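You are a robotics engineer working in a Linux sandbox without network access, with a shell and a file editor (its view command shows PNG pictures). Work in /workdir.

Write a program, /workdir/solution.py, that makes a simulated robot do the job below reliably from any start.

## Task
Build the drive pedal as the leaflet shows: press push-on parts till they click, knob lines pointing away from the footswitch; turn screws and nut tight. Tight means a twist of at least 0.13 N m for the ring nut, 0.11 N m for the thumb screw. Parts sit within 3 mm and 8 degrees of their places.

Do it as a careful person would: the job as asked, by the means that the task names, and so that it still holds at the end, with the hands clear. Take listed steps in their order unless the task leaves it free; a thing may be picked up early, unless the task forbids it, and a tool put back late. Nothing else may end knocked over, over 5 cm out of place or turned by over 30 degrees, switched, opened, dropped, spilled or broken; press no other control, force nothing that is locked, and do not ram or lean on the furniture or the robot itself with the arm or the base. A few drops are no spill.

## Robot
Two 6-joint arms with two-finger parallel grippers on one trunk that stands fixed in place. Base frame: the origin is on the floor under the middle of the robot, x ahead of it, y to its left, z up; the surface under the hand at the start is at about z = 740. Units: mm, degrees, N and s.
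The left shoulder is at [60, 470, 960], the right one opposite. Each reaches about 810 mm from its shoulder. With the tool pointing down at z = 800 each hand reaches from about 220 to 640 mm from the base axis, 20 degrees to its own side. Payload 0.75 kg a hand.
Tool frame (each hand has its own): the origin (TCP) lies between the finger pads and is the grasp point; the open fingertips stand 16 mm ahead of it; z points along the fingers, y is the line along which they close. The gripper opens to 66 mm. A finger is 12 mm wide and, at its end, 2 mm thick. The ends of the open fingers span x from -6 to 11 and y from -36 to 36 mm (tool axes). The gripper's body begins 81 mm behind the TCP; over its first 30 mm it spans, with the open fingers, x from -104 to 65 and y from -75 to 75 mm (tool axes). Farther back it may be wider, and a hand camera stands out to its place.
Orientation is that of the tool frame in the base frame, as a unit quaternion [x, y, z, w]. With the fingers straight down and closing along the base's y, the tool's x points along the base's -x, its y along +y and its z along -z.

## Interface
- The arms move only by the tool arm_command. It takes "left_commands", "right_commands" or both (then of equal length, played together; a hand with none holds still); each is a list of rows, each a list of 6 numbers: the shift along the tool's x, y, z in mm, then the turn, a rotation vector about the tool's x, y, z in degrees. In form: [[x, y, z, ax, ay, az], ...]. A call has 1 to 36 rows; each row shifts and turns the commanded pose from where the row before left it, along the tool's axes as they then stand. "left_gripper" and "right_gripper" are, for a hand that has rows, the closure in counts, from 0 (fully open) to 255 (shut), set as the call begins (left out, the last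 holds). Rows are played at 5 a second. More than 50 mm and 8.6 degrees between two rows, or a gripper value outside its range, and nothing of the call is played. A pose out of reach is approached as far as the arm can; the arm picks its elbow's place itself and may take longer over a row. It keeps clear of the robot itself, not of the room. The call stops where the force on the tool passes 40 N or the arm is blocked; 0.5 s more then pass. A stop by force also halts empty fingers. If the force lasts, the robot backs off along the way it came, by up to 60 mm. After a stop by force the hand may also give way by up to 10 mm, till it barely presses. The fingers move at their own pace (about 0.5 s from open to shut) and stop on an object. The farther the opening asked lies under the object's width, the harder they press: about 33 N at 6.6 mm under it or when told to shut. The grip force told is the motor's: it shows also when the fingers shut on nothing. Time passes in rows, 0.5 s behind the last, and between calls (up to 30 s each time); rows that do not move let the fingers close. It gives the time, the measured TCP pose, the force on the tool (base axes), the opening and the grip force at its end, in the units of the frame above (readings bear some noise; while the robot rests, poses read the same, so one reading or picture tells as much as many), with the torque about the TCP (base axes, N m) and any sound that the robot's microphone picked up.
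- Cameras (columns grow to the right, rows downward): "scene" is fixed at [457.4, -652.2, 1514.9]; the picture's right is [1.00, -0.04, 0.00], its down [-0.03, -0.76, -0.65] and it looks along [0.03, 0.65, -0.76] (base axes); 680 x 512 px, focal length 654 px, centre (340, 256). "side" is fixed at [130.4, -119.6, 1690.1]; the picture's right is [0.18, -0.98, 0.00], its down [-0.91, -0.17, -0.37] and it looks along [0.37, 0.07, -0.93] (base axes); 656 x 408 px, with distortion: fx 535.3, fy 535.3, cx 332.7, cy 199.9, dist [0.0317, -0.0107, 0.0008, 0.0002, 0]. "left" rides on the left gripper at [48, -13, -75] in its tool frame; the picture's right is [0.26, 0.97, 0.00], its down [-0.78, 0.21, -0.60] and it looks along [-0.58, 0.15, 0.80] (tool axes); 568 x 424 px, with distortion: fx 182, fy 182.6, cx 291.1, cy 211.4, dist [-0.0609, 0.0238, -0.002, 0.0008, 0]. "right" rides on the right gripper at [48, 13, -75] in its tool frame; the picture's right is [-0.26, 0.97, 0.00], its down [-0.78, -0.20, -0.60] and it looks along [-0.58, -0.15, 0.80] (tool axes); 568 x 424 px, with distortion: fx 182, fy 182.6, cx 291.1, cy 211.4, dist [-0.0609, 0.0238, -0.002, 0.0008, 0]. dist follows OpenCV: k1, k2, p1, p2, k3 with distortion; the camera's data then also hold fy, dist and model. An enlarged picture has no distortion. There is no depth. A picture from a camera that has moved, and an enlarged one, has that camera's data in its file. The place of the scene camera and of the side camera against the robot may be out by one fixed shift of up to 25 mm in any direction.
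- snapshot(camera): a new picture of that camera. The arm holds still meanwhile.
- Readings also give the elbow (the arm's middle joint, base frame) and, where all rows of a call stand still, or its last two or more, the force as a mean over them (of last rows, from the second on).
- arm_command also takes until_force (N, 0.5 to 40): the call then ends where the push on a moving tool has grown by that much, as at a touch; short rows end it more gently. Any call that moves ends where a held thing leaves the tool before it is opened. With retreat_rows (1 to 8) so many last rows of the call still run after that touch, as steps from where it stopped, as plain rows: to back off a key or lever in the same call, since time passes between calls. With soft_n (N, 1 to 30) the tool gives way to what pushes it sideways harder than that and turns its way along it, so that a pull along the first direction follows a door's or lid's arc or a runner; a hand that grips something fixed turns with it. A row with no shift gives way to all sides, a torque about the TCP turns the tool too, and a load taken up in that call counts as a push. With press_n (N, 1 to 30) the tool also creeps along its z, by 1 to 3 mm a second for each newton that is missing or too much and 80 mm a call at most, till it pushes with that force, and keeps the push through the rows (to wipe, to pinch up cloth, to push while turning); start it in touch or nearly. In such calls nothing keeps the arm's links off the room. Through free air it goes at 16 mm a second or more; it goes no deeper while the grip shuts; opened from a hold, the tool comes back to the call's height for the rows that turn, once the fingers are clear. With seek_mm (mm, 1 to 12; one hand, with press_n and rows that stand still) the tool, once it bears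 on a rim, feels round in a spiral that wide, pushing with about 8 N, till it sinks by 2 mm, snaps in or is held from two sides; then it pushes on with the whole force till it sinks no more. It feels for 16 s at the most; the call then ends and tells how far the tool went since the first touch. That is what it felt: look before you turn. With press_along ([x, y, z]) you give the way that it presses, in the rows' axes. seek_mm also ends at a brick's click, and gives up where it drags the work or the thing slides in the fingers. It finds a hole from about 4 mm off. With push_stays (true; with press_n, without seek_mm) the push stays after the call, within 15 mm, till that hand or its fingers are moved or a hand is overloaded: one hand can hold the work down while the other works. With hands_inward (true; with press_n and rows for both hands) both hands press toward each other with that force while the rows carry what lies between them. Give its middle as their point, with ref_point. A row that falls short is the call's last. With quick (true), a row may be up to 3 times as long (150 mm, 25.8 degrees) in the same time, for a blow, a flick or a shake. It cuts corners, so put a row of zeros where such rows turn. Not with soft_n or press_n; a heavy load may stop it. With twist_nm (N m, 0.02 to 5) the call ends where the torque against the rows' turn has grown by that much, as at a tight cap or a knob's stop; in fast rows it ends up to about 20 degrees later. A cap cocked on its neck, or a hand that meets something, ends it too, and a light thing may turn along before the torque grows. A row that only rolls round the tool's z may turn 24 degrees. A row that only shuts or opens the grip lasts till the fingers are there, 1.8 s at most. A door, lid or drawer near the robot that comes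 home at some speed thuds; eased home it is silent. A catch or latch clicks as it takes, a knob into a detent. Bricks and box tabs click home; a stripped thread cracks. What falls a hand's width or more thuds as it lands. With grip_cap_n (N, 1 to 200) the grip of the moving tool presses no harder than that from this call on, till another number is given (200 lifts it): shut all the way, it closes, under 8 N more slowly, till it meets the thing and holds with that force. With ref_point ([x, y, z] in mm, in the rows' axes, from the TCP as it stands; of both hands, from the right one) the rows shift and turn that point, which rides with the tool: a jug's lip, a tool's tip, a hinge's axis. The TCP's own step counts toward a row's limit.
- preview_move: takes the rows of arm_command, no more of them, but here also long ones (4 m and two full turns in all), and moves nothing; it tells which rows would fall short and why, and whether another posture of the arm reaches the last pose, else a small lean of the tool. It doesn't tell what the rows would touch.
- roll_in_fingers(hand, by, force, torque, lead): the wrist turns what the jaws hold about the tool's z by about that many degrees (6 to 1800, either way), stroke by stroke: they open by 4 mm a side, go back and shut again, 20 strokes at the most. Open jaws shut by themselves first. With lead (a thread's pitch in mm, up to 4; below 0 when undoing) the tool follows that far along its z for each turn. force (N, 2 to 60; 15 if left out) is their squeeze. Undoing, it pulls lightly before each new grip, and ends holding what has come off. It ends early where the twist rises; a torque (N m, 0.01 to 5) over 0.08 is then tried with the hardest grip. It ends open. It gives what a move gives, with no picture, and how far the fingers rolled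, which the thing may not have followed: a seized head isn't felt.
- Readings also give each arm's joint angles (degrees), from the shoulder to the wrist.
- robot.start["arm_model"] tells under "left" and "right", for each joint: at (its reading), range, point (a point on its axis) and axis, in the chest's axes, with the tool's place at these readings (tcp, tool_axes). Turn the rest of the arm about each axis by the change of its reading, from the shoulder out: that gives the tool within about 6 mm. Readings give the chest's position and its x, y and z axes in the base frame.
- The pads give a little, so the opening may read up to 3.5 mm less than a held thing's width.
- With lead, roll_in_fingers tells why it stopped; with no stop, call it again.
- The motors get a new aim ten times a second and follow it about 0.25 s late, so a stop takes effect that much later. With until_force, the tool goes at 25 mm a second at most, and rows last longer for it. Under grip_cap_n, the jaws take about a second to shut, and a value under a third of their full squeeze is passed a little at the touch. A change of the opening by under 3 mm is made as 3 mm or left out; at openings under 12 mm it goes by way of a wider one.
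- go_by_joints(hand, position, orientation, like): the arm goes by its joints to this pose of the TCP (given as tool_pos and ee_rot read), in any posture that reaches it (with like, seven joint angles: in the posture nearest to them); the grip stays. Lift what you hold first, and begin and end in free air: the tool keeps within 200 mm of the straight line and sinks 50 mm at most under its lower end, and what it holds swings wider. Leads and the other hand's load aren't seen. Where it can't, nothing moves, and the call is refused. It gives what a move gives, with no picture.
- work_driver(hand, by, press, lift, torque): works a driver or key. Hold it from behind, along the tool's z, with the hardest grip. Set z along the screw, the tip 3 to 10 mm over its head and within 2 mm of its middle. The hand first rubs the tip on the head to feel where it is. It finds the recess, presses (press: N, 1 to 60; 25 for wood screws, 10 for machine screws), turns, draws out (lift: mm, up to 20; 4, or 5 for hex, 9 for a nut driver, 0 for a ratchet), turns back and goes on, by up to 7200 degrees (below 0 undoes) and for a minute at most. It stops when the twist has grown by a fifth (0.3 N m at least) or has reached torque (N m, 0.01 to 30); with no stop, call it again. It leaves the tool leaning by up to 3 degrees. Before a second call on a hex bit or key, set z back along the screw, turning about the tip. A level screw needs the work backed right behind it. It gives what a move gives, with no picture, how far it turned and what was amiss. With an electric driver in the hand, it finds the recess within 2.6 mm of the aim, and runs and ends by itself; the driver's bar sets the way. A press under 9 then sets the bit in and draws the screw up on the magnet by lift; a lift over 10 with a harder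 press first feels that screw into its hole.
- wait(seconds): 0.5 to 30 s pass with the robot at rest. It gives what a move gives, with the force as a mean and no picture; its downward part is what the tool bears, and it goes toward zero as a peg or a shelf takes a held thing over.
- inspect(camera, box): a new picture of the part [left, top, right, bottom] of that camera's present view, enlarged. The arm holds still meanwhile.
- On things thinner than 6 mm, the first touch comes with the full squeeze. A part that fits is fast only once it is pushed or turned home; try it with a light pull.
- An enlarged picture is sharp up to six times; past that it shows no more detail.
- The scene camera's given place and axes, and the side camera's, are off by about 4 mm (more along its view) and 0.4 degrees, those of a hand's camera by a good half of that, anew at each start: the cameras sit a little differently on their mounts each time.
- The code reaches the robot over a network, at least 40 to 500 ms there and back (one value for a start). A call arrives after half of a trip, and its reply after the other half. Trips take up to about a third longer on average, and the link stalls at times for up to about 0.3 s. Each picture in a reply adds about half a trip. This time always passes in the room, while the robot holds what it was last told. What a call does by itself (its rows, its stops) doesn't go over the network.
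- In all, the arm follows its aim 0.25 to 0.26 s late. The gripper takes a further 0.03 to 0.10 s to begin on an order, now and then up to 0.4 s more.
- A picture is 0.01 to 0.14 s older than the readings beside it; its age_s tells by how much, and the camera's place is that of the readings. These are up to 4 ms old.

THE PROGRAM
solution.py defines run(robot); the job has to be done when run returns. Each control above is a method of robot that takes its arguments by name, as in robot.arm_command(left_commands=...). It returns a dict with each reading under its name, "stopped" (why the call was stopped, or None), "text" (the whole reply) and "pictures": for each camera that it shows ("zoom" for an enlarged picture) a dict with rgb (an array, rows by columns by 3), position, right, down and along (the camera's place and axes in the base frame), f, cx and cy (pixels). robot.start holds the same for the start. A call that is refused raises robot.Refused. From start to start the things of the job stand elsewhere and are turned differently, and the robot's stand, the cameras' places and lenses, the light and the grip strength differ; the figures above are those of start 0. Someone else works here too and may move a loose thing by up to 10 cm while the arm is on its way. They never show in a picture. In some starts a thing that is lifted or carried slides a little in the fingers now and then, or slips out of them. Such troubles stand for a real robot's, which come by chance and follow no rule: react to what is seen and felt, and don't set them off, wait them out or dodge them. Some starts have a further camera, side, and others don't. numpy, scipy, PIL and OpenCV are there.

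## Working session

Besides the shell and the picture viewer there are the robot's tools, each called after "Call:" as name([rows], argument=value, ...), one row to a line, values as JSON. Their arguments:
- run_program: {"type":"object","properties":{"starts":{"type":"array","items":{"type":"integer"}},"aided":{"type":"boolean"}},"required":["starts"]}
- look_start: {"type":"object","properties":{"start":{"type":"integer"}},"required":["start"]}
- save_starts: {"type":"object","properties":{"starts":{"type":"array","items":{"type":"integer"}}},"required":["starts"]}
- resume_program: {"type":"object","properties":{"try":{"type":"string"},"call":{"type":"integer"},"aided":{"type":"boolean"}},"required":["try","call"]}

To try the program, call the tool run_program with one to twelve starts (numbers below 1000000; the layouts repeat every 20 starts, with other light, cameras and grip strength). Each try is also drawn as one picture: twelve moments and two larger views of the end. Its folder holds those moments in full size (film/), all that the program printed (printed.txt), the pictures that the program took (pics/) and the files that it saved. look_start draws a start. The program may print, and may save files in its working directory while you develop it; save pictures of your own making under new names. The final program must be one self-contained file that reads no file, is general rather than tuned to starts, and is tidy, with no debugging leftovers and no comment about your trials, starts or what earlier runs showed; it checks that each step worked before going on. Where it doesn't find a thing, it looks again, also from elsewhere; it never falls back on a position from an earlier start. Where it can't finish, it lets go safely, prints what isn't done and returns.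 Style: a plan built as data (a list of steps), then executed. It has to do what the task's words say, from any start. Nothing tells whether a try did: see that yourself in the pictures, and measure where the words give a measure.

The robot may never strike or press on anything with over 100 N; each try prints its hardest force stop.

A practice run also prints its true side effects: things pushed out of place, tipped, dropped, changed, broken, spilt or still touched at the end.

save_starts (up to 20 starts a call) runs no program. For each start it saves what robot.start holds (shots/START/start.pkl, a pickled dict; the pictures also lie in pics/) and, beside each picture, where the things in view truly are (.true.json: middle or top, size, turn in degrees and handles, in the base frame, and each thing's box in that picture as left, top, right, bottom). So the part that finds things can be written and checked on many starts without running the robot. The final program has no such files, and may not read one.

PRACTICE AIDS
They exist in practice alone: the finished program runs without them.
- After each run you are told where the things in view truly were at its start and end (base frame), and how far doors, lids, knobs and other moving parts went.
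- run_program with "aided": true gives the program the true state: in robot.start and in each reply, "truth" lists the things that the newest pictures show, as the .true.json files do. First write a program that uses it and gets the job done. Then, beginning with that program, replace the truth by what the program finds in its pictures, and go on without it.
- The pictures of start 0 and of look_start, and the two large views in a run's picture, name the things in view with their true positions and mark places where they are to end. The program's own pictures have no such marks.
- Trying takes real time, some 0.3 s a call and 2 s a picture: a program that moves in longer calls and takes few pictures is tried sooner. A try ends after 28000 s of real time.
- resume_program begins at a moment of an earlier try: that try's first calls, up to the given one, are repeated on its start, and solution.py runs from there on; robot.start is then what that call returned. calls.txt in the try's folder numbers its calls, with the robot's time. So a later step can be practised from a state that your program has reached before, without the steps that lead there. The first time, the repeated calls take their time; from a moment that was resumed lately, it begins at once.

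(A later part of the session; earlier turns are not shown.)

```bash
cd /workdir; cat dev/world.py dev/models.py dev/geom.py dev/devlog.py
```

```text
from vis import *  # DEV
from devlog import note, say  # DEV


# ---------------------------------------------------------------- what is known of the poses

MATCH = 0.45


class Body:
    """A frame that rides on its parent. Its place there is six numbers of the world's estimate."""

    def __init__(self, world, name, parent, local, doubt, shape=None):
        self.world, self.name, self.shape = world, name, shape
        self.index = slice(len(world.cover), len(world.cover) + 6)
        world.cover = np.pad(world.cover, (0, 6))
        world.bodies.append(self)
        self.known, self.misses = True, 0
        self.attach(parent, local, doubt)

    def attach(self, parent, local, doubt):
        """Sets the place anew, with standard errors along and about the parent's axes."""
        self.parent, self.local = parent, np.array(local, float)
        self.world.cover[self.index] = self.world.cover[:, self.index] = 0
        self.loosen(doubt)

    def put(self, parent, pose, doubt):
        self.attach(parent, pose if parent is None else inverse(parent.pose) @ pose, doubt)

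    def loosen(self, doubt):
        self.world.cover[self.index, self.index] += np.diag(np.square(np.repeat(doubt, 6 // len(doubt))))

    @property
    def pose(self):
        return self.local if self.parent is None else self.parent.pose @ self.local

    @property
    def middle(self):
        return apply(self.pose, self.shape.middle)

    def slopes(self, pivot):
        """The body's shift at the pivot and its turn, for each number of the estimate."""
        if self.parent is None:
            slopes, axes = np.zeros((6, len(self.world.cover))), np.eye(3)
        else:
            slopes, axes = self.parent.slopes(pivot), self.parent.pose[:3, :3]
        swing = np.cross(axes.T, pivot - self.pose[:3, 3]).T * DEG
        slopes[:, self.index] = np.block([[axes, swing], [np.zeros((3, 3)), axes]])
        return slopes

    def correct(self, step):
        self.local = nudged(self.local, step)


def blur_floor(outline, ray):
    """The covariance below which one picture cannot tell the pose of a thing with this outline."""
    size = math.sqrt((outline ** 2).sum(1).mean())
    return block_diag(0.08 ** 2 * np.eye(3) + np.outer(ray, ray) * (0.12 / size) ** 2, (0.03 + 4 / size) ** 2 * np.eye(3))


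class World:
    """All poses, the arms' errors and the cameras' mounts, as one Gaussian estimate."""

    def __init__(self):
        self.cover, self.bodies, self.arms, self.parts = np.zeros((0, 0)), [], [], []
        self.sounds = []
        self.room = Body(self, 'room', None, np.eye(4), [0], room_shape())
        self.verbose, self.views, self.last = 1, [], ''  # DEV

    def hear(self, reply):
        self.sounds += [sound for sound in ('click', 'thud', 'crack') if sound in reply['text']]
        for arm in self.arms:
            arm.read(reply)
        return reply

    def fade(self, body, keep, doubt):
        """Lets a small error that changes with the posture become partly unknown again."""
        body.local = nudged(np.eye(4), keep * difference(body.local, np.eye(4)))
        self.cover[body.index] *= keep
        self.cover[:, body.index] *= keep
        body.loosen(doubt * math.sqrt(1 - keep * keep))

    def solids(self, *but):
        return [body for body in self.bodies if body.shape is not None and body.known and body not in but]

    def veils(self, view, *but):
        """What may hide an edge in this view; the fingers with a margin, but not the camera's own mount."""
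        return [(body.shape, inverse(body.pose), 0.6 if body.shape.hulls else -0.15) for body in self.solids(self.room, *but)
                if body.shape.clearance(apply(inverse(body.pose), view.eye[None]), 12.0) >= 12]

    def doubt(self, body, other, pivot):
        """The covariance of one body's shift and turn against another."""
        slopes = body.slopes(pivot) - other.slopes(pivot)
        return slopes @ self.cover @ slopes.T

    def learn(self, slopes, cover, step, learnt):
        """Takes in that the motion with these slopes and this covariance was found to be the step."""
        gain = self.cover @ slopes.T
        change = gain @ np.linalg.solve(cover, step)
        self.cover = self.cover - gain @ learnt @ np.linalg.solve(np.eye(len(step)) + cover @ learnt, gain.T)
        self.cover = (self.cover + self.cover.T) / 2
        for body in self.bodies:
            body.correct(change[body.index])
        for arm in self.arms:
            arm.joints.loosen([0.04 * norm(change[arm.joints.index])])

    def sighted(self, view, bodies):
        """For those of the bodies that the view shows: what a fit needs, their slopes and their least doubt."""
        found = {}
        for body in bodies:
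            veils = self.veils(view, body)
            points = view.outline(body.shape, body.pose, veils)[0]
            if len(points) >= 20:
                pivot = points.mean(0)
                found[body] = ((body.shape, body.pose, pivot, veils), body.slopes(pivot) - view.camera.slopes(pivot),
                               blur_floor(points - pivot, pivot - view.eye), len(points))
        return found

    def trial(self, view, sighted):
        """Fits the bodies together: how well each matched, and what would be learnt."""
        items, slopes, floors, _ = zip(*sighted.values())
        rows = np.vstack(slopes)
        cover = rows @ self.cover @ rows.T + block_diag(*floors)
        step, learnt, matched = fit_outlines(view, items, cover)
        surprise = step @ np.linalg.solve(cover, step)
        self.last = ' '.join(f'{b.name}:{m:.2f}/{norm(s[:3]):.1f}' for b, m, s in zip(sighted, matched, step.reshape(-1, 6))) + f' chi {surprise:.0f}'  # DEV
        return matched * (0.5 if surprise > 40 + 12 * len(items) else 1), (rows, cover, step, learnt)

    def fit(self, view, bodies):
        """Corrects the estimate by the bodies' edges in the view; tells for those in sight how well they matched."""
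        sighted, shares = self.sighted(view, bodies), {}
        while sighted:
            matched, lesson = self.trial(view, sighted)
            shares.update(zip(sighted, matched))
            if matched.min() >= MATCH:
                self.learn(*lesson)
                view.pose = view.camera.pose
                break
            del sighted[list(sighted)[matched.argmin()]]
        return shares
from shape import *  # DEV


# ---------------------------------------------------------------- the kit and the hands

TABLE, MAT_TOP = 740.0, 749.0
RACK_HOLES = [(85, -70 - 38 * i, 12.1) for i in range(6)]
SCREW_HOLES = [(15, -203, 14), (15, -249, 14)]
PEGS = [(15, -90, 8), (15, -145, 8)]
POTS = [(26, 0), (47, -14.5), (47, 14.5)]


def mat_shape():
    s = Shape(3.0).block(-115, 115, -280, 280, -9, -0.4, 10)
    for sign in (-1, 1):
        s.block(sign * 106 - 5, sign * 106 + 5, -15, 15, 0, 4.5, 1, foot=False)
        s.block(sign * 45 - 4, sign * 45 + 4, 169, 203, 0, 8, 0.5, foot=False)
        for side in (-1, 1):
            s.block(sign * 70 - 10, sign * 70 + 10, side * 37 - 5, side * 37 + 5, 0, 5.6, 1, foot=False)
    s.block(72, 98, -275, -55, 0, 12, 2).block(2, 28, -264, -188, 0, 13.9, 2)
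    for hole in RACK_HOLES:
        s.circle(*hole, 2.6)
    for hole in SCREW_HOLES:
        s.circle(*hole, 2.85)
    for x, y, z in PEGS:
        s.core(x, y, 8, 0, z).core(x, y, 5.5, 0, z + 4)
    return s


def plate_shape():
    s = Shape().block(-100, 100, -31, 31, 0, 6.8, 5, foot=False)
    for x in (-90, 90):
        s.circle(x, 0, 6.85, 2.8)
    for x, y in [(-37, -19), (-37, 19), (2, -9), (2, 9), (68, -19), (68, 19), (72, 0)]:
        s.rod(x, y, 3.45, 7.2, 13, 0.5)
    for x, y in [(-37, 19), (72, 0)]:
        s.rod(x, y, 1.75, 13, 21, 0.7, foot=False)
    for x in (-77.3, -48.7):
        s.block(x - 0.75, x + 0.75, -16, 16, 7.1, 11.5)
    return s.block(-74, -52, -26.5, -25.05, 7.1, 20).block(-74, -52, 25.05, 26.5, 7.1, 12.8)


def board_shape():
    s = Shape().block(-61, 61, -25, 25, 0, 2, 2, foot=False)
    for x in (-26, -1):
        for y in (-18, 0, 18):
            s.rod(x, y, 5.52, 2.3, 6.9).circle(x, y, 7.1, 2.5)
    s.circle(57, 0, 2, 2.13).circle(-52, 19, 2, 2.13)
    s.rod(-49, 0, 9, 2.4, 25, 0.6).rod(-49, 0, 5.9, 25.1, 37.5, 0.5).rod(-49, 0, 4.4, 37.5, 48.8, 0.9, foot=False)
    for x, y in POTS:
        s.rod(x, y, 6.9, 2.4, 15.8, 0.5).rod(x, y, 2.96, 15.8, 40.8, 0.95, foot=False)
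    return s


def shell_shape():
    s = Shape().block(-80.8, 80.8, -29, 29, 0, 33.8, 4)
    for sign in (-1, 1):
        s.block(sign * 90 - 9, sign * 90 + 9, -15, 15, 0, 2.5, 2, foot=False).circle(sign * 90, 0, 2.6, 3.25)
    s.circle(-34, 0, 33.9, 6.37).circle(-11, 0, 33.9, 4.2)
    for x, y in POTS:
        s.circle(x + 15, y, 33.9, 3.6)
    return s


def battery_shape():
    s = Shape(1.2).block(-13, 13, -22, 24, 0, 17, 1)
    for x in (-13, 13):
        s.line((x, -10, 0), (x, -10, 17))
        for y in (-22, 24):
            s.line((x, y, 1), (x, y, 16))
    for z in (0, 17):
        s.line((-13, -10, z), (13, -10, z))
    return s.box(-10, 10, -24, -22, 5, 12)


def transistor_shape():
    return Shape(0.7).rod(0, 0, 5.05, 0, 0.8).rod(0, 0, 4.52, 0.8, 11.9, 1, foot=False).core(0, 0, 2.2, -4.6, 0)


def capacitor_shape():
    return Shape(0.7).rod(0, 0, 5.08, 1, 15, 1).circle(0, 0, 0, 4.1).core(0, 0, 4.1, 0, 1).core(0, 0, 2.2, -4.6, 0)


def lamp_shape():
    return Shape(0.7).rod(0, 0, 4.05, 0.1, 13.8, 0.45).rod(0, 0, 3.4, 13.8, 23, 1.5, foot=False).core(0, 0, 2.2, -4.6, 0)


def screw_shape():
    return Shape(0.7).rod(0, 0, 7.92, 0, 11.9, 0.6).core(0, 0, 2.5, -6.4, 0).core(0, 0, 1.5, -7.9, 0)


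def washer_shape():
    return Shape(1.0).rod(0, 0, 11, 0.2, 2.7).circle(0, 0, 3, 6.4)


def nut_shape():
    return Shape(1.0).rod(0, 0, 9.5, 0, 8).circle(0, 0, 8, 6.25)


def knob_shape():
    return Shape(0.9).rod(0, 0, 8.9, 0.1, 17, 0.95)


def cap_shape():
    return Shape(1.0).rod(0, 0, 10.95, 0, 9.3).core(0, 0, 5, 9.3, 11)


def finger_section(depth):
    """The x and y bounds of a finger, so far behind its tip; y counts from the tip's inner edge."""
    return -4.9 - 0.37 * depth, 5 + 0.197 * depth, -0.12 + 0.102 * depth, 1.4 + 0.448 * depth


def finger_corners(depth, side):
    x0, x1, y0, y1 = finger_section(depth)
    return np.array([(x, side * y, -depth) for x, y in ((x0, y0), (x1, y0), (x1, y1), (x0, y1))])


def finger_shape(side):
    tip, knee = finger_corners(0, side), finger_corners(53, side)
    s = Shape(0.7).hull(np.vstack([tip, knee])).line(tip[0], tip[1]).line(tip[2], tip[3])
    for k in range(4):
        s.line(tip[k], finger_corners(38, side)[k])
    return s.hull(np.vstack([knee, grid((-30, 25), (5.6 * side, 32 * side), (-62, -97))]))


def palm_shape():
    s = Shape().box(-45, 40, -75, 75, -130, -96).box(-108, -45, -36, 36, -150, -96).box(40, 62, -45, 45, -130, -96)
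    return s.box(-60, 50, -50, 50, -215, -130)


def room_shape():
    """The table, the robot's own trunk, and the table's far corners, where other things lie."""
    s = Shape().box(130, 950, -660, 540, TABLE - 40, TABLE).box(-100, 185, -700, 700, TABLE, 833)
    return s.box(490, 950, 295, 540, TABLE, 815).box(490, 950, -660, -485, TABLE, 815)


def leaflet_shape():
    s, up = Shape(5.0), unit((149, 0, 258))
    for rise in (0, 96, 184, 270, 299):
        s.line(rise * up - 208 * EY, rise * up + 208 * EY)
    for y in (-212, -101.5, 0, 101.5, 212):
        s.line(8 * up + y * EY, 270 * up + y * EY)
    return s.hull([corner + y * EY for corner in (0 * up, 299 * up, 180 * EX) for y in (-212, 212)])
import collections
import contextlib
import functools
import itertools
import math

import cv2
import numpy as np
from scipy.linalg import block_diag
from scipy.spatial import ConvexHull
from scipy.spatial.transform import Rotation

# ---------------------------------------------------------------- geometry (mm, degrees)

DEG = np.pi / 180
EX, EY, EZ = np.eye(3)


def turn(vector):
    return cv2.Rodrigues(np.asarray(vector, float) * DEG)[0]


def turn_vector(rotation):
    return Rotation.from_matrix(rotation).as_rotvec() / DEG


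def rx(angle):
    c, s = math.cos(angle * DEG), math.sin(angle * DEG)
    return np.array([[1, 0, 0], [0, c, -s], [0, s, c]])


def ry(angle):
    c, s = math.cos(angle * DEG), math.sin(angle * DEG)
    return np.array([[c, 0, s], [0, 1, 0], [-s, 0, c]])


def rz(angle):
    c, s = math.cos(angle * DEG), math.sin(angle * DEG)
    return np.array([[c, -s, 0], [s, c, 0], [0, 0, 1]])


def frame(position=(0, 0, 0), rotation=None):
    pose = np.eye(4)
    pose[:3, 3] = position
    if rotation is not None:
        pose[:3, :3] = rotation
    return pose


def inverse(pose):
    return frame(-pose[:3, :3].T @ pose[:3, 3], pose[:3, :3].T)


def apply(pose, points):
    return np.asarray(points, float) @ pose[:3, :3].T + pose[:3, 3]


def shifted(pose, shift):
    return frame(pose[:3, 3] + shift, pose[:3, :3])


def nudged(pose, step, pivot=None):
    """The pose after a shift and a turn about the pivot (or its own origin), both in the outer axes."""
    pivot, rotation = pose[:3, 3] if pivot is None else pivot, turn(step[3:])
    return frame(pivot + step[:3] + rotation @ (pose[:3, 3] - pivot), rotation @ pose[:3, :3])


def difference(pose, other):
    return np.r_[pose[:3, 3] - other[:3, 3], turn_vector(pose[:3, :3] @ other[:3, :3].T)]


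def norm(vector):
    return float(np.linalg.norm(vector))


def unit(vector):
    return np.asarray(vector, float) / (np.linalg.norm(vector, axis=-1, keepdims=True) + 1e-12)


def wrap(angle, period=360):
    return (angle + period / 2) % period - period / 2


def heading(vector):
    return np.arctan2(vector[1], vector[0]) / DEG


def along(angle):
    return np.array([np.cos(angle * DEG), np.sin(angle * DEG), 0])


def angle_between(a, b):
    return np.arccos(np.clip(unit(a) @ unit(b), -1, 1)) / DEG


def aligning(a, b):
    """The shortest rotation that takes direction a to direction b."""
    axis = np.cross(a, b)
    if norm(axis) < 1e-9:
        axis = np.cross(a, [0.3, 0.5, 0.8])
    return turn(unit(axis) * angle_between(a, b))


def sphere(count):
    """Directions spread evenly over the sphere."""
    z, angle = 1 - (2 * np.arange(count) + 1) / count, np.arange(count) * 2.39996323
    return np.c_[np.sqrt(1 - z * z) * np.cos(angle), np.sqrt(1 - z * z) * np.sin(angle), z]


def grid(*axes):
    return np.stack(np.meshgrid(*axes, indexing='ij'), -1).reshape(-1, len(axes))
"""Development only: annotated pictures, a log file, and saved states for resume_program."""
import os, pickle, sys, time, cv2, numpy as np
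np.set_printoptions(suppress=True, precision=2, linewidth=200, legacy='1.25')
STATE = dict(calls=0, n=0, clock=0.0, t0=time.time())
def say(*a):
    with open('log.txt', 'a') as f:
        print(f"[c{STATE['calls']} t{STATE['clock']:.0f} r{time.time()-STATE['t0']:.0f}]", *[f'{x:.2f}' if isinstance(x, float) else x for x in a], file=f)
def note(world, view, text=''):
    im = np.ascontiguousarray(view.rgb[..., ::-1])
    for b in world.solids():
        if len(b.shape.points):
            for u in view.project(view.outline(b.shape, b.pose, world.veils(view, b), 1500)[0]):
                cv2.circle(im, (int(round(u[0])), int(round(u[1]))), 0, (0, 255, 255), -1)
    STATE['n'] += 1
    cv2.putText(im, f"{STATE['n']} {text}"[:70], (4, 16), 0, .45, (0, 255, 255), 1)
    cv2.imwrite(f"v{STATE['n']:04d}.jpg", im, [1, 88])
    say(f"v{STATE['n']}", view.camera.name[0], text)
class Counted:
    def __init__(self, robot): self.robot = robot; self.start = robot.start; self.Refused = robot.Refused
    def __getattr__(self, name):
        f = getattr(self.robot, name)
        def call(**kw):
            STATE['calls'] += 1
            if time.time() - STATE['t0'] > STATE.get('limit', 1e9): raise SystemExit('dev time limit')
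            r = f(**kw)
            STATE['clock'] = r.get('clock', STATE['clock'])
            if r.get('truth'): STATE['truth'] = r['truth']
            extra = [l for l in r['text'].split('\n') if any(k in l.lower() for k in ('sound','heard','click','microphone','thud','crack'))]
            if r.get('stopped') or extra: say('  !', name, r.get('stopped'), extra)
            new = {k for k in r if 'times' not in k and 'allow a turn' not in k and 'mean force' not in k} - STATE.setdefault('keys', set())
            if new and STATE['keys']: say('  new keys', {k: str(r[k])[:80] for k in new})
            STATE['keys'] |= new; STATE['reply'] = r
            if 'right_wrist_force' in r: STATE['moved'] = r
            return r
        return call
def _registry(ns):
    reg = {'kind:' + k: v for k, v in ns['KINDS'].items()}
    reg.update({'shape:' + k: v.shape for k, v in ns['KINDS'].items()})
    return reg
def save(world, name, ns):
    reg = {id(v): k for k, v in _registry(ns).items()}; reg[id(world.arms[0].robot)] = 'robot'
    with open(f'{name}.state', 'wb') as f:
        p = pickle.Pickler(f); p.persistent_id = lambda o: reg.get(id(o)); p.dump((world, dict(calls=STATE['calls'], clock=STATE['clock'])))
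    say('SAVED', name, 'call', STATE['calls'])
def load(path, robot, ns):
    reg = _registry(ns); reg['robot'] = robot
    with open(path, 'rb') as f:
        p = pickle.Unpickler(f); p.persistent_load = reg.__getitem__; world, st = p.load()
    STATE.update(st)
    _shapes(world, ns)
    return world
def force(arm):
    """The force reading, and the one that the model expects."""
    import arm as A
    p, ax, T = A.chain(arm.shoulder, arm.q)
    J = A.jacobian(p, ax, (T @ A.inverse(A.TIP))[:3, 3]); J[:3] /= A.DEG
    wr = np.linalg.solve(J.T, A.STIFFNESS * (arm.aim - arm.aim_for(arm.q)))
    r = STATE['moved']
    return f"F {np.round(r[arm.side + '_wrist_force']).astype(int)} model {np.round(-wr[:3]).astype(int)}"

def keep(world, view, others):
    """Saves the world and a view just before a fit, to be replayed offline by again()."""
    if STATE.get('offline'): return
    import find
    reg = {id(v): k for k, v in _registry(vars(find)).items()}; reg[id(world.arms[0].robot)] = 'robot'
    reg.update({id(a.lens['rgb']): 'lens' for a in world.arms}); reg[id(view.rgb)] = 'rgb'; reg[id(view.cache)] = 'cache'
    for b in world.bodies:
        if b.shape is not None and id(b.shape) not in reg: reg[id(b.shape)] = 'none'
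    with open(f"k{STATE['n'] + 1:04d}.pkl", 'wb') as f:
        pickle.dump(cv2.imencode('.png', view.rgb)[1], f)
        p = pickle.Pickler(f); p.persistent_id = lambda o: reg.get(id(o)); p.dump((world, view, others))
def again(path, ns):
    STATE['offline'] = True
    with open(path, 'rb') as f:
        reg = _registry(ns); reg.update(robot=None, lens=np.zeros((424, 568, 3), np.uint8), rgb=cv2.imdecode(pickle.load(f), 1), cache={}, none=None)
        p = pickle.Unpickler(f); p.persistent_load = reg.__getitem__; world, view, others = p.load()
    _shapes(world, ns)
    pose = view.pose; view = ns['View'](dict(rgb=view.rgb, f=view.focal[0], fy=view.focal[1], cx=view.centre[0] + .5, cy=view.centre[1] + .5), view.camera); view.pose = pose
    return world, view, others
_SHAPES = {}
def _shapes(world, ns):
    def get(name, *a): return _SHAPES.get((name, a)) or _SHAPES.setdefault((name, a), ns[name + '_shape'](*a))
    world.mat.shape, world.plate.shape, world.leaflet.shape, world.room.shape = get('mat'), get('plate'), get('leaflet'), get('room')
    for a in world.arms:
        a.hand.shape = get('palm')
        for f, k in zip(a.fingers, (-1, 1)): f.shape = get('finger', k)
```

```bash
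cd /workdir; cat dev/find.py dev/vis.py
```

```text
from motion import *  # DEV


# ---------------------------------------------------------------- telling the parts in a picture

def resting(tilts, step=15):
    """Orientations of a round part, by the tilts of its axis."""
    return [rz(way) @ ry(tilt) for tilt in tilts for way in range(0, 360, step if tilt % 180 else 360)]


def headings(step, *tilts):
    return [rz(way) @ tilt for tilt in (np.eye(3), *tilts) for way in range(0, 360, step)]


# Tests on the logarithms of red and of blue against green, and on the brightness against the whole picture.
COLOURS = {
    'blue': lambda red, blue, light: (blue > 0.28) & (red < -0.2),
    'red': lambda red, blue, light: red > 0.75,
    'orange': lambda red, blue, light: (red > 0.25) & (red < 1.2),
    'yellow': lambda red, blue, light: blue < -0.9,
    'brass': lambda red, blue, light: (blue < -0.45) & (blue > -1.1) & (red < 0.4),
    'black': lambda red, blue, light: (light < 0.55) & (abs(blue) < 0.4) & (abs(red) < 0.45),
    'grey': lambda red, blue, light: (light > 0.5) & (abs(blue) < 0.3) & (abs(red) < 0.25),
    'white': lambda red, blue, light: (light > 1.0) & (abs(blue) < 0.3) & (abs(red) < 0.25),
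    'any': lambda red, blue, light: light > 0}


class Kind:
    """A sort of part: its shape, its colour, its ways to lie, its seats on the mat and what marks its foot."""

    def __init__(self, name, shape, colour, share, rests, count=1, seats=(), wires=False, hole=0.0, band=False):
        self.name, self.shape, self.colour, self.share = name, shape, COLOURS[colour], share
        self.rests, self.count, self.seats, self.wires, self.hole = np.array(rests), count, seats, wires, hole
        self.round, self.skin = not len(shape.blocks), shape.skin(shape.reach / 5) - shape.middle
        self.ends = np.array([shape.low, shape.high]) * (EZ if self.round else 1)
        self.weight, self.marked = 0.8 if colour == 'grey' else 1.0, wires or hole > 0 or band


SLIM, STOUT = resting((90, 65, 115)), resting((0, 90)) + resting((35, 62), 30)
KINDS = {kind.name: kind for kind in (
    Kind('plate', plate_shape(), 'any', 0, [rz(way) for way in range(-24, 25, 4)], 0),
    Kind('shell', shell_shape(), 'orange', 0.5, headings(5)),
    Kind('board', board_shape(), 'any', 0, headings(8, rx(14), rx(-14), ry(8), ry(-8))),
    Kind('battery', battery_shape(), 'blue', 0.25, headings(10, rx(13), rx(-13), ry(16), ry(-16), ry(36), ry(-36), ry(90)), band=True),
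    Kind('transistor', transistor_shape(), 'grey', 0.55, SLIM, 3, RACK_HOLES, wires=True),
    Kind('lamp', lamp_shape(), 'red', 0.45, SLIM, 1, RACK_HOLES, wires=True),
    Kind('yellow capacitor', capacitor_shape(), 'yellow', 0.15, SLIM, 1, RACK_HOLES, wires=True),
    Kind('blue capacitor', capacitor_shape(), 'blue', 0.15, SLIM, 1, RACK_HOLES, wires=True),
    Kind('screw', screw_shape(), 'brass', 0.45, SLIM + resting((180,)), 2, SCREW_HOLES, wires=True),
    Kind('washer', washer_shape(), 'white', 0.45, resting((0,)) + resting((25, 50), 30), 1, PEGS),
    Kind('nut', nut_shape(), 'grey', 0.35, STOUT, 1, PEGS),
    Kind('cap', cap_shape(), 'black', 0.45, STOUT, hole=4.3),
    Kind('knob', knob_shape(), 'white', 0.5, STOUT, 3, hole=3.4))}
SMALL = [kind for kind in KINDS.values() if kind.shape.reach < 40]
DISC = np.array([(r * math.cos(2.4 * k), r * math.sin(2.4 * k)) for k, r in enumerate(np.sqrt((np.arange(300) + 0.5) / 300))])


def colour_share(view, kind, pixels):
    """The share of the pixels that have the kind's colour."""
    rgb = view.rgb.reshape(-1, 3)[view.lookup(pixels)] + 4.0
    return kind.colour(np.log(rgb[:, 0] / rgb[:, 1]), np.log(rgb[:, 2] / rgb[:, 1]), rgb.mean(1) / view.brightness).mean()


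def has_colour(view, kind, points):
    """Whether the inside of this outline has the kind's colour."""
    corners = cv2.convexHull(view.project(points).astype(np.float32))[:, 0]
    middle = (corners.min(0) + corners.max(0)) / 2
    inside = middle + (corners - middle)[:, None] * np.sqrt(np.linspace(0.03, 0.88, 10))[:, None]
    return colour_share(view, kind, inside.reshape(-1, 2)) >= kind.share


def guesses(view, kind, point, radius, count=3):
    """The poses of a kind, about at the point, whose outlines best lie on edges."""
    shape, scale, ray = kind.shape, view.scale(point), unit(point - view.eye)
    middles = point + np.outer((-(kind.rests[:, 2] @ kind.skin.T).min(1) - 5) / min(ray[2], -0.3), ray)
    sketches = np.array([shape.sketch(k) for k in (-ray @ kind.rests @ VIEWPOINTS.T).argmax(1)])
    turned = kind.rests.transpose(0, 2, 1)
    pixels, normals = view.normals((sketches[:, 0] - shape.middle) @ turned + middles[:, None], sketches[:, 1] @ turned)
    stride = max(0.4 * math.sqrt(shape.reach), 1.5 / scale)
    steps = np.arange(-int(radius / stride), int(radius / stride) + 1) * stride * scale
    shifts = grid(steps, steps).astype(np.float32)
    shifts = shifts[np.linalg.norm(shifts, axis=1) <= radius * scale]
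    scores = np.array([view.edge_scores(own.astype(np.float32) + shifts[:, None], across, 0.55 * stride * scale).mean(1)
                       for own, across in zip(pixels, normals)])
    found = []
    for k in np.argsort(-scores.max(1)):
        middle = view.on_level(view.project(middles[k]) + shifts[scores[k].argmax()], middles[k, 2])
        pose = frame(middle - kind.rests[k] @ shape.middle, kind.rests[k])
        if all(np.abs(apply(pose, kind.ends) - apply(other, kind.ends)).max() > 0.3 * shape.reach for other in found):
            found.append(pose)
        if len(found) == count or scores[k].max() < 0.42:
            break
    return found


def level_at(world, x, y):
    """The height of what is known to lie under that place, the small parts left out."""
    return max(TABLE, *[body.pose[2, 3] + body.shape.top_at(*apply(inverse(body.pose), (x, y, body.pose[2, 3]))[:2])
                        for body in world.solids() if body.shape.reach > 40 and body.pose[2, 2] > 0.9])


def ground_at(world, view, pixel, height):
    """Where something so high above its support is, if it is seen at that pixel."""
    for z in np.arange(TABLE + 66, TABLE - 3, -3):
        level = level_at(world, *view.on_level(pixel, z + height)[:2])
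        if level > z - 1.5:
            return view.on_level(pixel, (level if level < z + 4 else z) + height)


class Scene:
    """A view, set against what is known: which of its edges are explained, and what the others may be."""

    def __init__(self, world, view):
        self.world, self.view, self.veils = world, view, world.veils(view)
        self.known = np.zeros((view.height, view.width), np.uint8)
        for body in world.solids(world.room):
            self.explain(body)

    def explain(self, body):
        view = self.view
        points = view.outline(body.shape, body.pose, self.world.veils(view, body), 4000)[0]
        pixels = view.project(points).astype(np.int32)
        for (u, v), point in zip(pixels, points):
            cv2.circle(self.known, (int(u), int(v)), int((0.6 + 0.35 * body.shape.spacing) * view.scale(point)), 1, -1)
        if len(pixels) > 2 and body.shape.reach < 40:
            cv2.fillConvexPoly(self.known, cv2.convexHull(pixels), 1)

    def spots(self, scale):
        """The places where the picture has corners that nothing known explains."""
        thin, angle = self.view.ridges()
        strange = (thin & (self.known == 0)).astype(np.float32)
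        size, c, s = [cv2.GaussianBlur(strange * part, (0, 0), 5 * scale)
                      for part in (1, np.cos(2 * DEG * angle, dtype=np.float32), np.sin(2 * DEG * angle, dtype=np.float32))]
        corners = (size - np.hypot(c, s)) * scale * 2 * np.pi * 25
        rows, columns = np.nonzero((corners > 6) & (corners == cv2.dilate(corners, np.ones((int(12 * scale) | 1,) * 2))))
        spots = [ground_at(self.world, self.view, (columns[k], rows[k]), 5) for k in np.argsort(-corners[rows, columns])]
        return [spot for spot in spots if 230 < spot[0] < 800 and -520 < spot[1] < 340 and self.view.open_to(spot[None], self.veils)[0]]

    def merit(self, kind, pose):
        """How much of the unexplained picture a part at this pose accounts for, in all directions."""
        view, shape = self.view, kind.shape
        whole = len(shape.outline(apply(inverse(pose), view.eye))[0])
        points, tangents = view.outline(shape, pose, self.veils, whole)
        if len(points) < 0.6 * whole or not has_colour(view, kind, points):
            return 0.0
        pixels, normals = view.normals(points, tangents)
        own = self.known.ravel()[view.lookup(pixels)] == 0
        if own.sum() < 0.45 * whole:
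            return 0.0
        pixels, normals = pixels[own], normals[own]
        matched = match(np.zeros(len(pixels)), *view.edges_near(pixels, normals, 4), 1.0)[2]
        ways = (normals @ np.array([along(angle)[:2] for angle in range(0, 180, 15)]).T) ** 6
        weakest = (matched @ ways / (ways.sum(0) + 1)).min()
        return (0.5 * matched.mean() + 0.5 * weakest - 0.25) * (own.sum() * shape.spacing / 80) ** 0.4

    def hypotheses(self, kind, point, radius):
        """Likely poses of a kind near the point, each with its weight: in the seats on the mat, and loose."""
        view, shape = self.view, kind.shape
        middle, scale = view.project(point), view.scale(point)
        least = 0.4 * kind.share * min(1.0, (shape.high - shape.low).min() / 2 / (radius + 4)) ** 2
        if colour_share(view, kind, middle + DISC * (radius + 4) * scale) < least:
            return
        for seat in kind.seats:
            pose = self.world.mat.pose @ frame(seat)
            if norm(view.project(apply(pose, shape.middle)) - middle) < (radius + 6) * scale:
                yield pose, 1.3
        for pose in guesses(view, kind, point, radius):
            height = -(pose[2, :3] @ kind.skin.T).min()
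            place = ground_at(self.world, view, view.project(apply(pose, shape.middle)), height)
            weight = (0.6 if place[2] - height > MAT_TOP + 3 else 1.0) * (0.6 if kind.seats is PEGS else 1.0)
            pose = shifted(pose, place - apply(pose, shape.middle))
            yield pose, weight
            if kind.name == 'shell':
                yield flipped(shape, pose), weight

    def recognise(self, kinds, point, radius):
        """The part near the point that best explains the picture: its merit, kind and pose. None if there is none."""
        best = None
        for kind in kinds:
            shape, size = kind.shape, math.sqrt(kind.shape.reach)
            cover = np.diag(np.square([0.35 * size, 0.35 * size, 2, 22 / size, 22 / size, 22 / size]))
            for pose, weight in self.hypotheses(kind, point, radius + 0.6 * shape.reach * (shape.reach > 20)):
                pivot = apply(pose, shape.middle)
                pose = nudged(pose, fit_outlines(self.view, [(shape, pose, pivot, self.veils)], cover)[0], pivot)
                merit = self.merit(kind, pose)
                if merit > 0 and kind.marked:
                    marks = [foot_marks(self.view, self.veils, kind, end) for end in (pose, flipped(shape, pose))]
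                    pose = flipped(shape, pose) if marks[1] > marks[0] and weight <= 1 else pose
                    merit += 0.15 * max(marks) * kind.wires
                merit *= weight * kind.weight
                if merit > (best[0] if best else 0.08):
                    best = merit, kind, pose
        return best


def flipped(shape, pose):
    """The pose of a part with its body end for end."""
    if len(shape.blocks):
        return pose @ frame((*(shape.blocks[0, :2] + shape.blocks[0, 3:5]), 0), rz(180))
    return pose @ frame((0, 0, shape.rods[shape.rods[:, 2] > 3, 4].max() if shape.low[2] < 0 else shape.rods[0, 4]), rx(180))


def foot_marks(view, veils, kind, pose):
    """From -1 to 1, how clearly the picture shows the foot's wires, hole or copper band where this pose has them."""
    shape, facing = kind.shape, angle_between(pose[:3, 2], pose[:3, 3] - view.eye)
    if not kind.round:
        points = apply(pose, grid(range(-9, 10, 3), (-19, -16, -13), [17.1]))
        points = points[view.open_to(points, veils)]
        return 1 - 2 * colour_share(view, kind, view.project(points)) if len(points) > 5 else 0.0
    if kind.wires:
        points = apply(pose, np.outer(np.linspace(-1.2, -4.4, 13), EZ))
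        points = points[view.open_to(points, [*veils, (Shape().core(0, 0, shape.high[0], 0, 11), inverse(pose), 0.3)])]
        if len(points) < 5:
            return 0.0
        aside = np.outer(np.linspace(-3.2, 3.2, 33), unit(np.cross(pose[:3, 2], pose[:3, 3] - view.eye)))
        profile = view.sample(view.project(points[:, None] + aside), 0.7).mean(0)
        strength = math.sqrt(((2 * profile[3:-3] - profile[6:] - profile[:-6]) ** 2).mean()) / 5
    else:
        spokes = np.array([along(angle) for angle in range(0, 360, 12)])
        if facing > 68 or view.open_to(apply(pose, kind.hole * spokes - 0.5 * EZ), veils).mean() < 0.6:
            return 0.0
        light = view.sample(view.project(apply(pose, spokes[:, None] * (kind.hole + np.linspace(-1.4, 1.4, 9))[:, None])), 1.0)
        strength = np.percentile((light[:, 2:] - light[:, :-2]).mean(2).max(1), 30) / 3
    return float(np.clip(math.log(max(strength, 0.01)), -1, 1))


def knob_line(view, pose):
    """The angle of the dark line on a knob's top, about its axis; None where it does not show."""
    angles = np.arange(360)
    spokes = np.array([along(angle) for angle in angles])[:, None] * np.linspace(2.5, 7, 10)[:, None]
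    light = view.sample(view.project(apply(pose, spokes + 17 * EZ)), 1.0).mean(2)
    dark = (np.median(light) - light.mean(1)).clip(0)
    near = np.abs(wrap(angles - dark.argmax())) < 35
    if dark.max() < 0.25 * np.median(light) or dark[~near].max() > 0.6 * dark.max():
        return None
    return dark.argmax() + np.average(wrap(angles - dark.argmax())[near], weights=(dark[near] - 0.3 * dark.max()).clip(0))
from models import *  # DEV


# ---------------------------------------------------------------- pictures

def camera_pose(picture):
    u, _, v = np.linalg.svd(np.array([picture['right'], picture['down'], picture['along']], float).T)
    return frame(picture['position'], u @ v)


class View:
    """An undistorted picture and the camera that took it."""

    def __init__(self, picture, camera):
        self.rgb, self.camera, self.pose = picture['rgb'], camera, camera.pose
        self.height, self.width = self.rgb.shape[:2]
        self.focal = np.array([picture['f'], picture.get('fy', picture['f'])], float)
        self.centre = np.array([picture['cx'], picture['cy']], float) - 0.5
        self.brightness, self.cache = float(np.median(self.rgb[::4, ::4].mean(2))) + 4, {}
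        self.grain = float(np.median(np.linalg.norm(self.smooth(0.7)[::4, 2::4] - self.smooth(0.7)[::4, :-2:4], axis=2)))

    @property
    def eye(self):
        return self.pose[:3, 3]

    def project(self, points):
        local = (points - self.eye) @ self.pose[:3, :3]
        return local[..., :2] / np.maximum(local[..., 2:], 1e-3) * self.focal + self.centre

    def scale(self, point):
        """Pixels for each millimetre at that point."""
        return self.focal[0] / max((point - self.eye) @ self.pose[:3, 2], 10.0)

    def rays(self, pixels):
        flat = (np.asarray(pixels, float) - self.centre) / self.focal
        return np.concatenate([flat, np.ones_like(flat[..., :1])], -1) @ self.pose[:3, :3].T

    def on_level(self, pixels, z):
        rays = self.rays(pixels)
        return self.eye + rays * (z - self.eye[2]) / np.minimum(rays[..., 2:], -1e-3)

    def inside(self, pixels, margin=4):
        return ((pixels > margin) & (pixels < np.array([self.width, self.height]) - 1 - margin)).all(-1)

    def normals(self, points, tangents):
        """The pixels of edge points, and the edges' normals in the picture."""
        pixels = self.project(points)
        run = unit(self.project(points + 0.1 * tangents) - pixels)
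        return pixels, np.stack([-run[..., 1], run[..., 0]], -1)

    def slopes(self, points, normals, pivot):
        """How each point moves along its normal when it is shifted, or turned about the pivot."""
        local = (points - self.eye) @ self.pose[:3, :3]
        scaled = normals * self.focal / local[:, 2:]
        shift = np.c_[scaled, -(scaled * local[:, :2]).sum(1) / local[:, 2]] @ self.pose[:3, :3].T
        return np.c_[shift, np.cross(points - pivot, shift) * DEG]

    def smooth(self, blur):
        if blur not in self.cache:
            self.cache[blur] = cv2.GaussianBlur(np.sqrt(self.rgb.astype(np.float32) + 6) * 16, (0, 0), blur)
        return self.cache[blur]

    def sample(self, pixels, blur):
        pixels = pixels.astype(np.float32)
        return cv2.remap(self.smooth(blur), pixels[..., 0], pixels[..., 1], cv2.INTER_LINEAR,
                         borderMode=cv2.BORDER_REPLICATE)

    def lookup(self, pixels):
        """The places of pixels in the flattened picture."""
        u = np.clip(pixels[..., 0] + 0.5, 0, self.width - 1).astype(np.int32)
        return u + self.width * np.clip(pixels[..., 1] + 0.5, 0, self.height - 1).astype(np.int32)

    def ridges(self):
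        """The picture's sharp edges as thin lines, and the direction of their normals."""
        if 'ridges' not in self.cache:
            image = self.smooth(1.0)
            gx, gy = cv2.Sobel(image, -1, 1, 0), cv2.Sobel(image, -1, 0, 1)
            xx, yy, xy = [cv2.transform(a, np.ones((1, 3))) for a in (gx * gx, gy * gy, gx * gy)]
            angle, size = 0.5 * np.arctan2(2 * xy, xx - yy), np.sqrt(xx + yy)
            floor = max(16.0, 2.6 * float(np.median(size)))
            thin = cv2.Canny((size * np.cos(angle)).astype(np.int16), (size * np.sin(angle)).astype(np.int16),
                             floor, 2 * floor, L2gradient=True) > 0
            self.cache['ridges'] = thin & (size > 0.9 * cv2.GaussianBlur(size, (0, 0), 3) + 0.25 * floor), angle / DEG
        return self.cache['ridges']

    def edge_scores(self, pixels, normals, spread):
        """How well each of these outline points lies on an edge of its direction (0 to 1)."""
        if 'distances' not in self.cache:
            thin, angle = self.ridges()
            maps = np.array([cv2.distanceTransform((~thin | (np.abs(wrap(angle - 22.5 * k, 180)) > 22)).astype(np.uint8),
                                                   cv2.DIST_L2, 3) for k in range(8)])
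            maps = (4 * np.minimum(maps, 63.5)).astype(np.uint8)
            maps[:, [0, -1]] = maps[:, :, [0, -1]] = 255
            self.cache['distances'] = maps.ravel()
        table = np.r_[np.exp(-0.5 * (np.arange(255) / 4 / spread) ** 2), 0.2].astype(np.float32)
        kind = np.rint(np.arctan2(normals[..., 1], normals[..., 0]) / (22.5 * DEG)).astype(np.int32) % 8
        return table[self.cache['distances'][self.lookup(pixels) + kind * self.width * self.height]]

    def edges_near(self, pixels, normals, reach):
        """Along each normal, the places and strengths of the clearest edges; soft ones, as of a gleam, count little."""
        steps = np.arange(-reach - 4, reach + 5)
        line = pixels[:, None] + steps[None, :, None] * normals[:, None]
        aside = np.c_[normals[:, 1], -normals[:, 0]][:, None] * 2
        rows = [self.sample(line + k * aside, 0.7) for k in (-1, 0, 1)]
        profile = sum(rows) / 3
        slope = np.linalg.norm(profile[:, 2:] - profile[:, :-2], axis=2)
        cross = np.linalg.norm(rows[2] - rows[0], axis=2)[:, 4:-4] / 2
        before, here, after = slope[:, 2:-4], slope[:, 3:-3], slope[:, 4:-2]
        peak = (here > before) & (here >= after) & (cross < 0.7 * here + 1) & self.inside(line[:, 4:-4], 1)
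        places = steps[4:-4] + 0.5 * (before - after) / np.minimum(before - 2 * here + after, -1e-6)
        sharp = np.where(peak, here - np.minimum(slope[:, :-6], slope[:, 6:]), 0).clip(0)
        strength = sharp ** 2 / (sharp ** 2 + (here - sharp) ** 2 + (1.5 + 1.3 * self.grain) ** 2)
        best = np.argsort(-strength, axis=1)[:, :5]
        return np.take_along_axis(places, best, 1), np.take_along_axis(strength, best, 1)

    def open_to(self, points, veils):
        """Which of the points are in the picture and hidden by none of the veils (shape, pose, growth)."""
        keep = self.inside(self.project(points))
        for shape, back, grow in veils:
            keep[keep] = ~shape.hides(apply(back, points[keep]), apply(back, self.eye), grow)
        return keep

    def outline(self, shape, pose, veils=(), most=700):
        """The shape's edge points that this view shows, and their directions, in the base frame."""
        points, tangents = shape.outline(apply(inverse(pose), self.eye))
        points = apply(pose, points)
        keep = np.flatnonzero(self.open_to(points, veils))
        if len(keep) > most:
            keep = keep[np.linspace(0, len(keep) - 1, most).astype(int)]
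        self.keep = shape.seen[keep]  # DEV
        return points[keep], tangents[keep] @ pose[:3, :3].T


def match(offsets, places, strengths, sigma):
    """The likeliest edge for each point: its distance, its weight and how good a match it is."""
    gaps = places - offsets[:, None]
    likely = strengths * np.exp(-0.5 * (gaps / sigma) ** 2)
    best = likely.argmax(1)[:, None]
    top = np.take_along_axis(likely, best, 1)[:, 0]
    return np.take_along_axis(gaps, best, 1)[:, 0], top * top / (likely.sum(1) + 0.05) / (top + 0.05), top


class Outlines:
    """The edges of several bodies in a view, and how they move when each body shifts and turns about its pivot."""

    def __init__(self, view, items, step):
        pixels, normals, slopes, self.owners = [], [], [], []
        for k, (shape, pose, pivot, veils) in enumerate(items):
            own = slice(6 * k, 6 * k + 6)
            points, tangents = view.outline(shape, nudged(pose, step[own], pivot), veils)
            places, across = view.normals(points, tangents)
            moves = np.zeros((len(points), 2, len(step)))
            for axis in range(2):
                moves[:, axis, own] = view.slopes(points, np.tile(np.eye(2)[axis], (len(points), 1)), pivot + step[own][:3])
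            pixels.append(places), normals.append(across), slopes.append(moves), self.owners.append(np.full(len(points), k))
        self.pixels, self.normals, self.moves, self.owners = map(np.concatenate, (pixels, normals, slopes, self.owners))
        self.slopes = (self.moves * self.normals[:, :, None]).sum(1)


def rough_step(view, outlines, cover):
    """The motion, out of those that the covariance allows, that best lays the outlines on edges."""
    chosen = np.linspace(0, len(outlines.pixels) - 1, min(len(outlines.pixels), 220)).astype(int)
    pixels, normals = outlines.pixels[chosen].astype(np.float32), outlines.normals[chosen]
    values, vectors = np.linalg.eigh(cover)
    root = vectors * np.sqrt(values.clip(0))
    _, sizes, ways = np.linalg.svd(outlines.slopes[chosen] @ root / math.sqrt(len(chosen)), full_matrices=False)
    doubt = norm(sizes)
    if doubt < 1.3:
        return np.zeros(len(cover)), doubt
    sizes = sizes[:max((sizes > 0.5).sum(), 2)]
    root = root @ ways[:len(sizes)].T
    moves = (outlines.moves[chosen] @ root).reshape(-1, len(sizes)).T.astype(np.float32)
    random = np.random.default_rng(0)
    tries = 1.25 * random.normal(size=(int(np.clip(300 * doubt, 600, 9000)), len(sizes)))
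    for spread in np.geomspace(max(doubt / 4, 2), 1.5, 5 if doubt < 6 else 8):
        moved = pixels + (tries.astype(np.float32) @ moves).reshape(len(tries), -1, 2)
        scores = view.edge_scores(moved, normals, spread).mean(1) - 0.003 * (tries ** 2).sum(1)
        best = tries[np.argsort(-scores)[:40]]
        tries = np.vstack([best, np.repeat(best, 20, 0) + random.normal(size=(800, len(sizes))) * np.minimum(0.55 * spread / sizes, 0.5)])
    return root @ best[0], doubt


def fit_outlines(view, items, cover, search=True):
    """Moves shapes onto the picture's edges: the motions, what is learnt of them, and the shares that matched."""
    step, doubt = np.zeros(len(cover)), 6.0
    outlines = Outlines(view, items, step)
    if search and len(outlines.pixels):
        step, doubt = rough_step(view, outlines, cover)
    for reach in (9, 5, 4) if doubt > 1.3 else (5, 4):
        start = step
        if step.any():
            outlines = Outlines(view, items, step)
        if len(outlines.pixels) < 12:
            return step, 0 * cover, np.zeros(len(items))
        slopes = outlines.slopes
        places, strengths = view.edges_near(outlines.pixels, outlines.normals, reach)
        for sigma in np.geomspace(reach / 2.5, max(reach / 5, 0.9), 4):
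            gaps, weights, matched = match(slopes @ (step - start), places, strengths, sigma)
            weights = weights / 2
            learnt = slopes.T @ (slopes * weights[:, None])
            step = cover @ np.linalg.solve(np.eye(len(step)) + learnt @ cover, slopes.T @ (weights * (gaps + slopes @ step)))
    counts = np.bincount(outlines.owners, minlength=len(items))
    return step, learnt, np.bincount(outlines.owners, matched, len(items)) / np.maximum(counts, 10)
```

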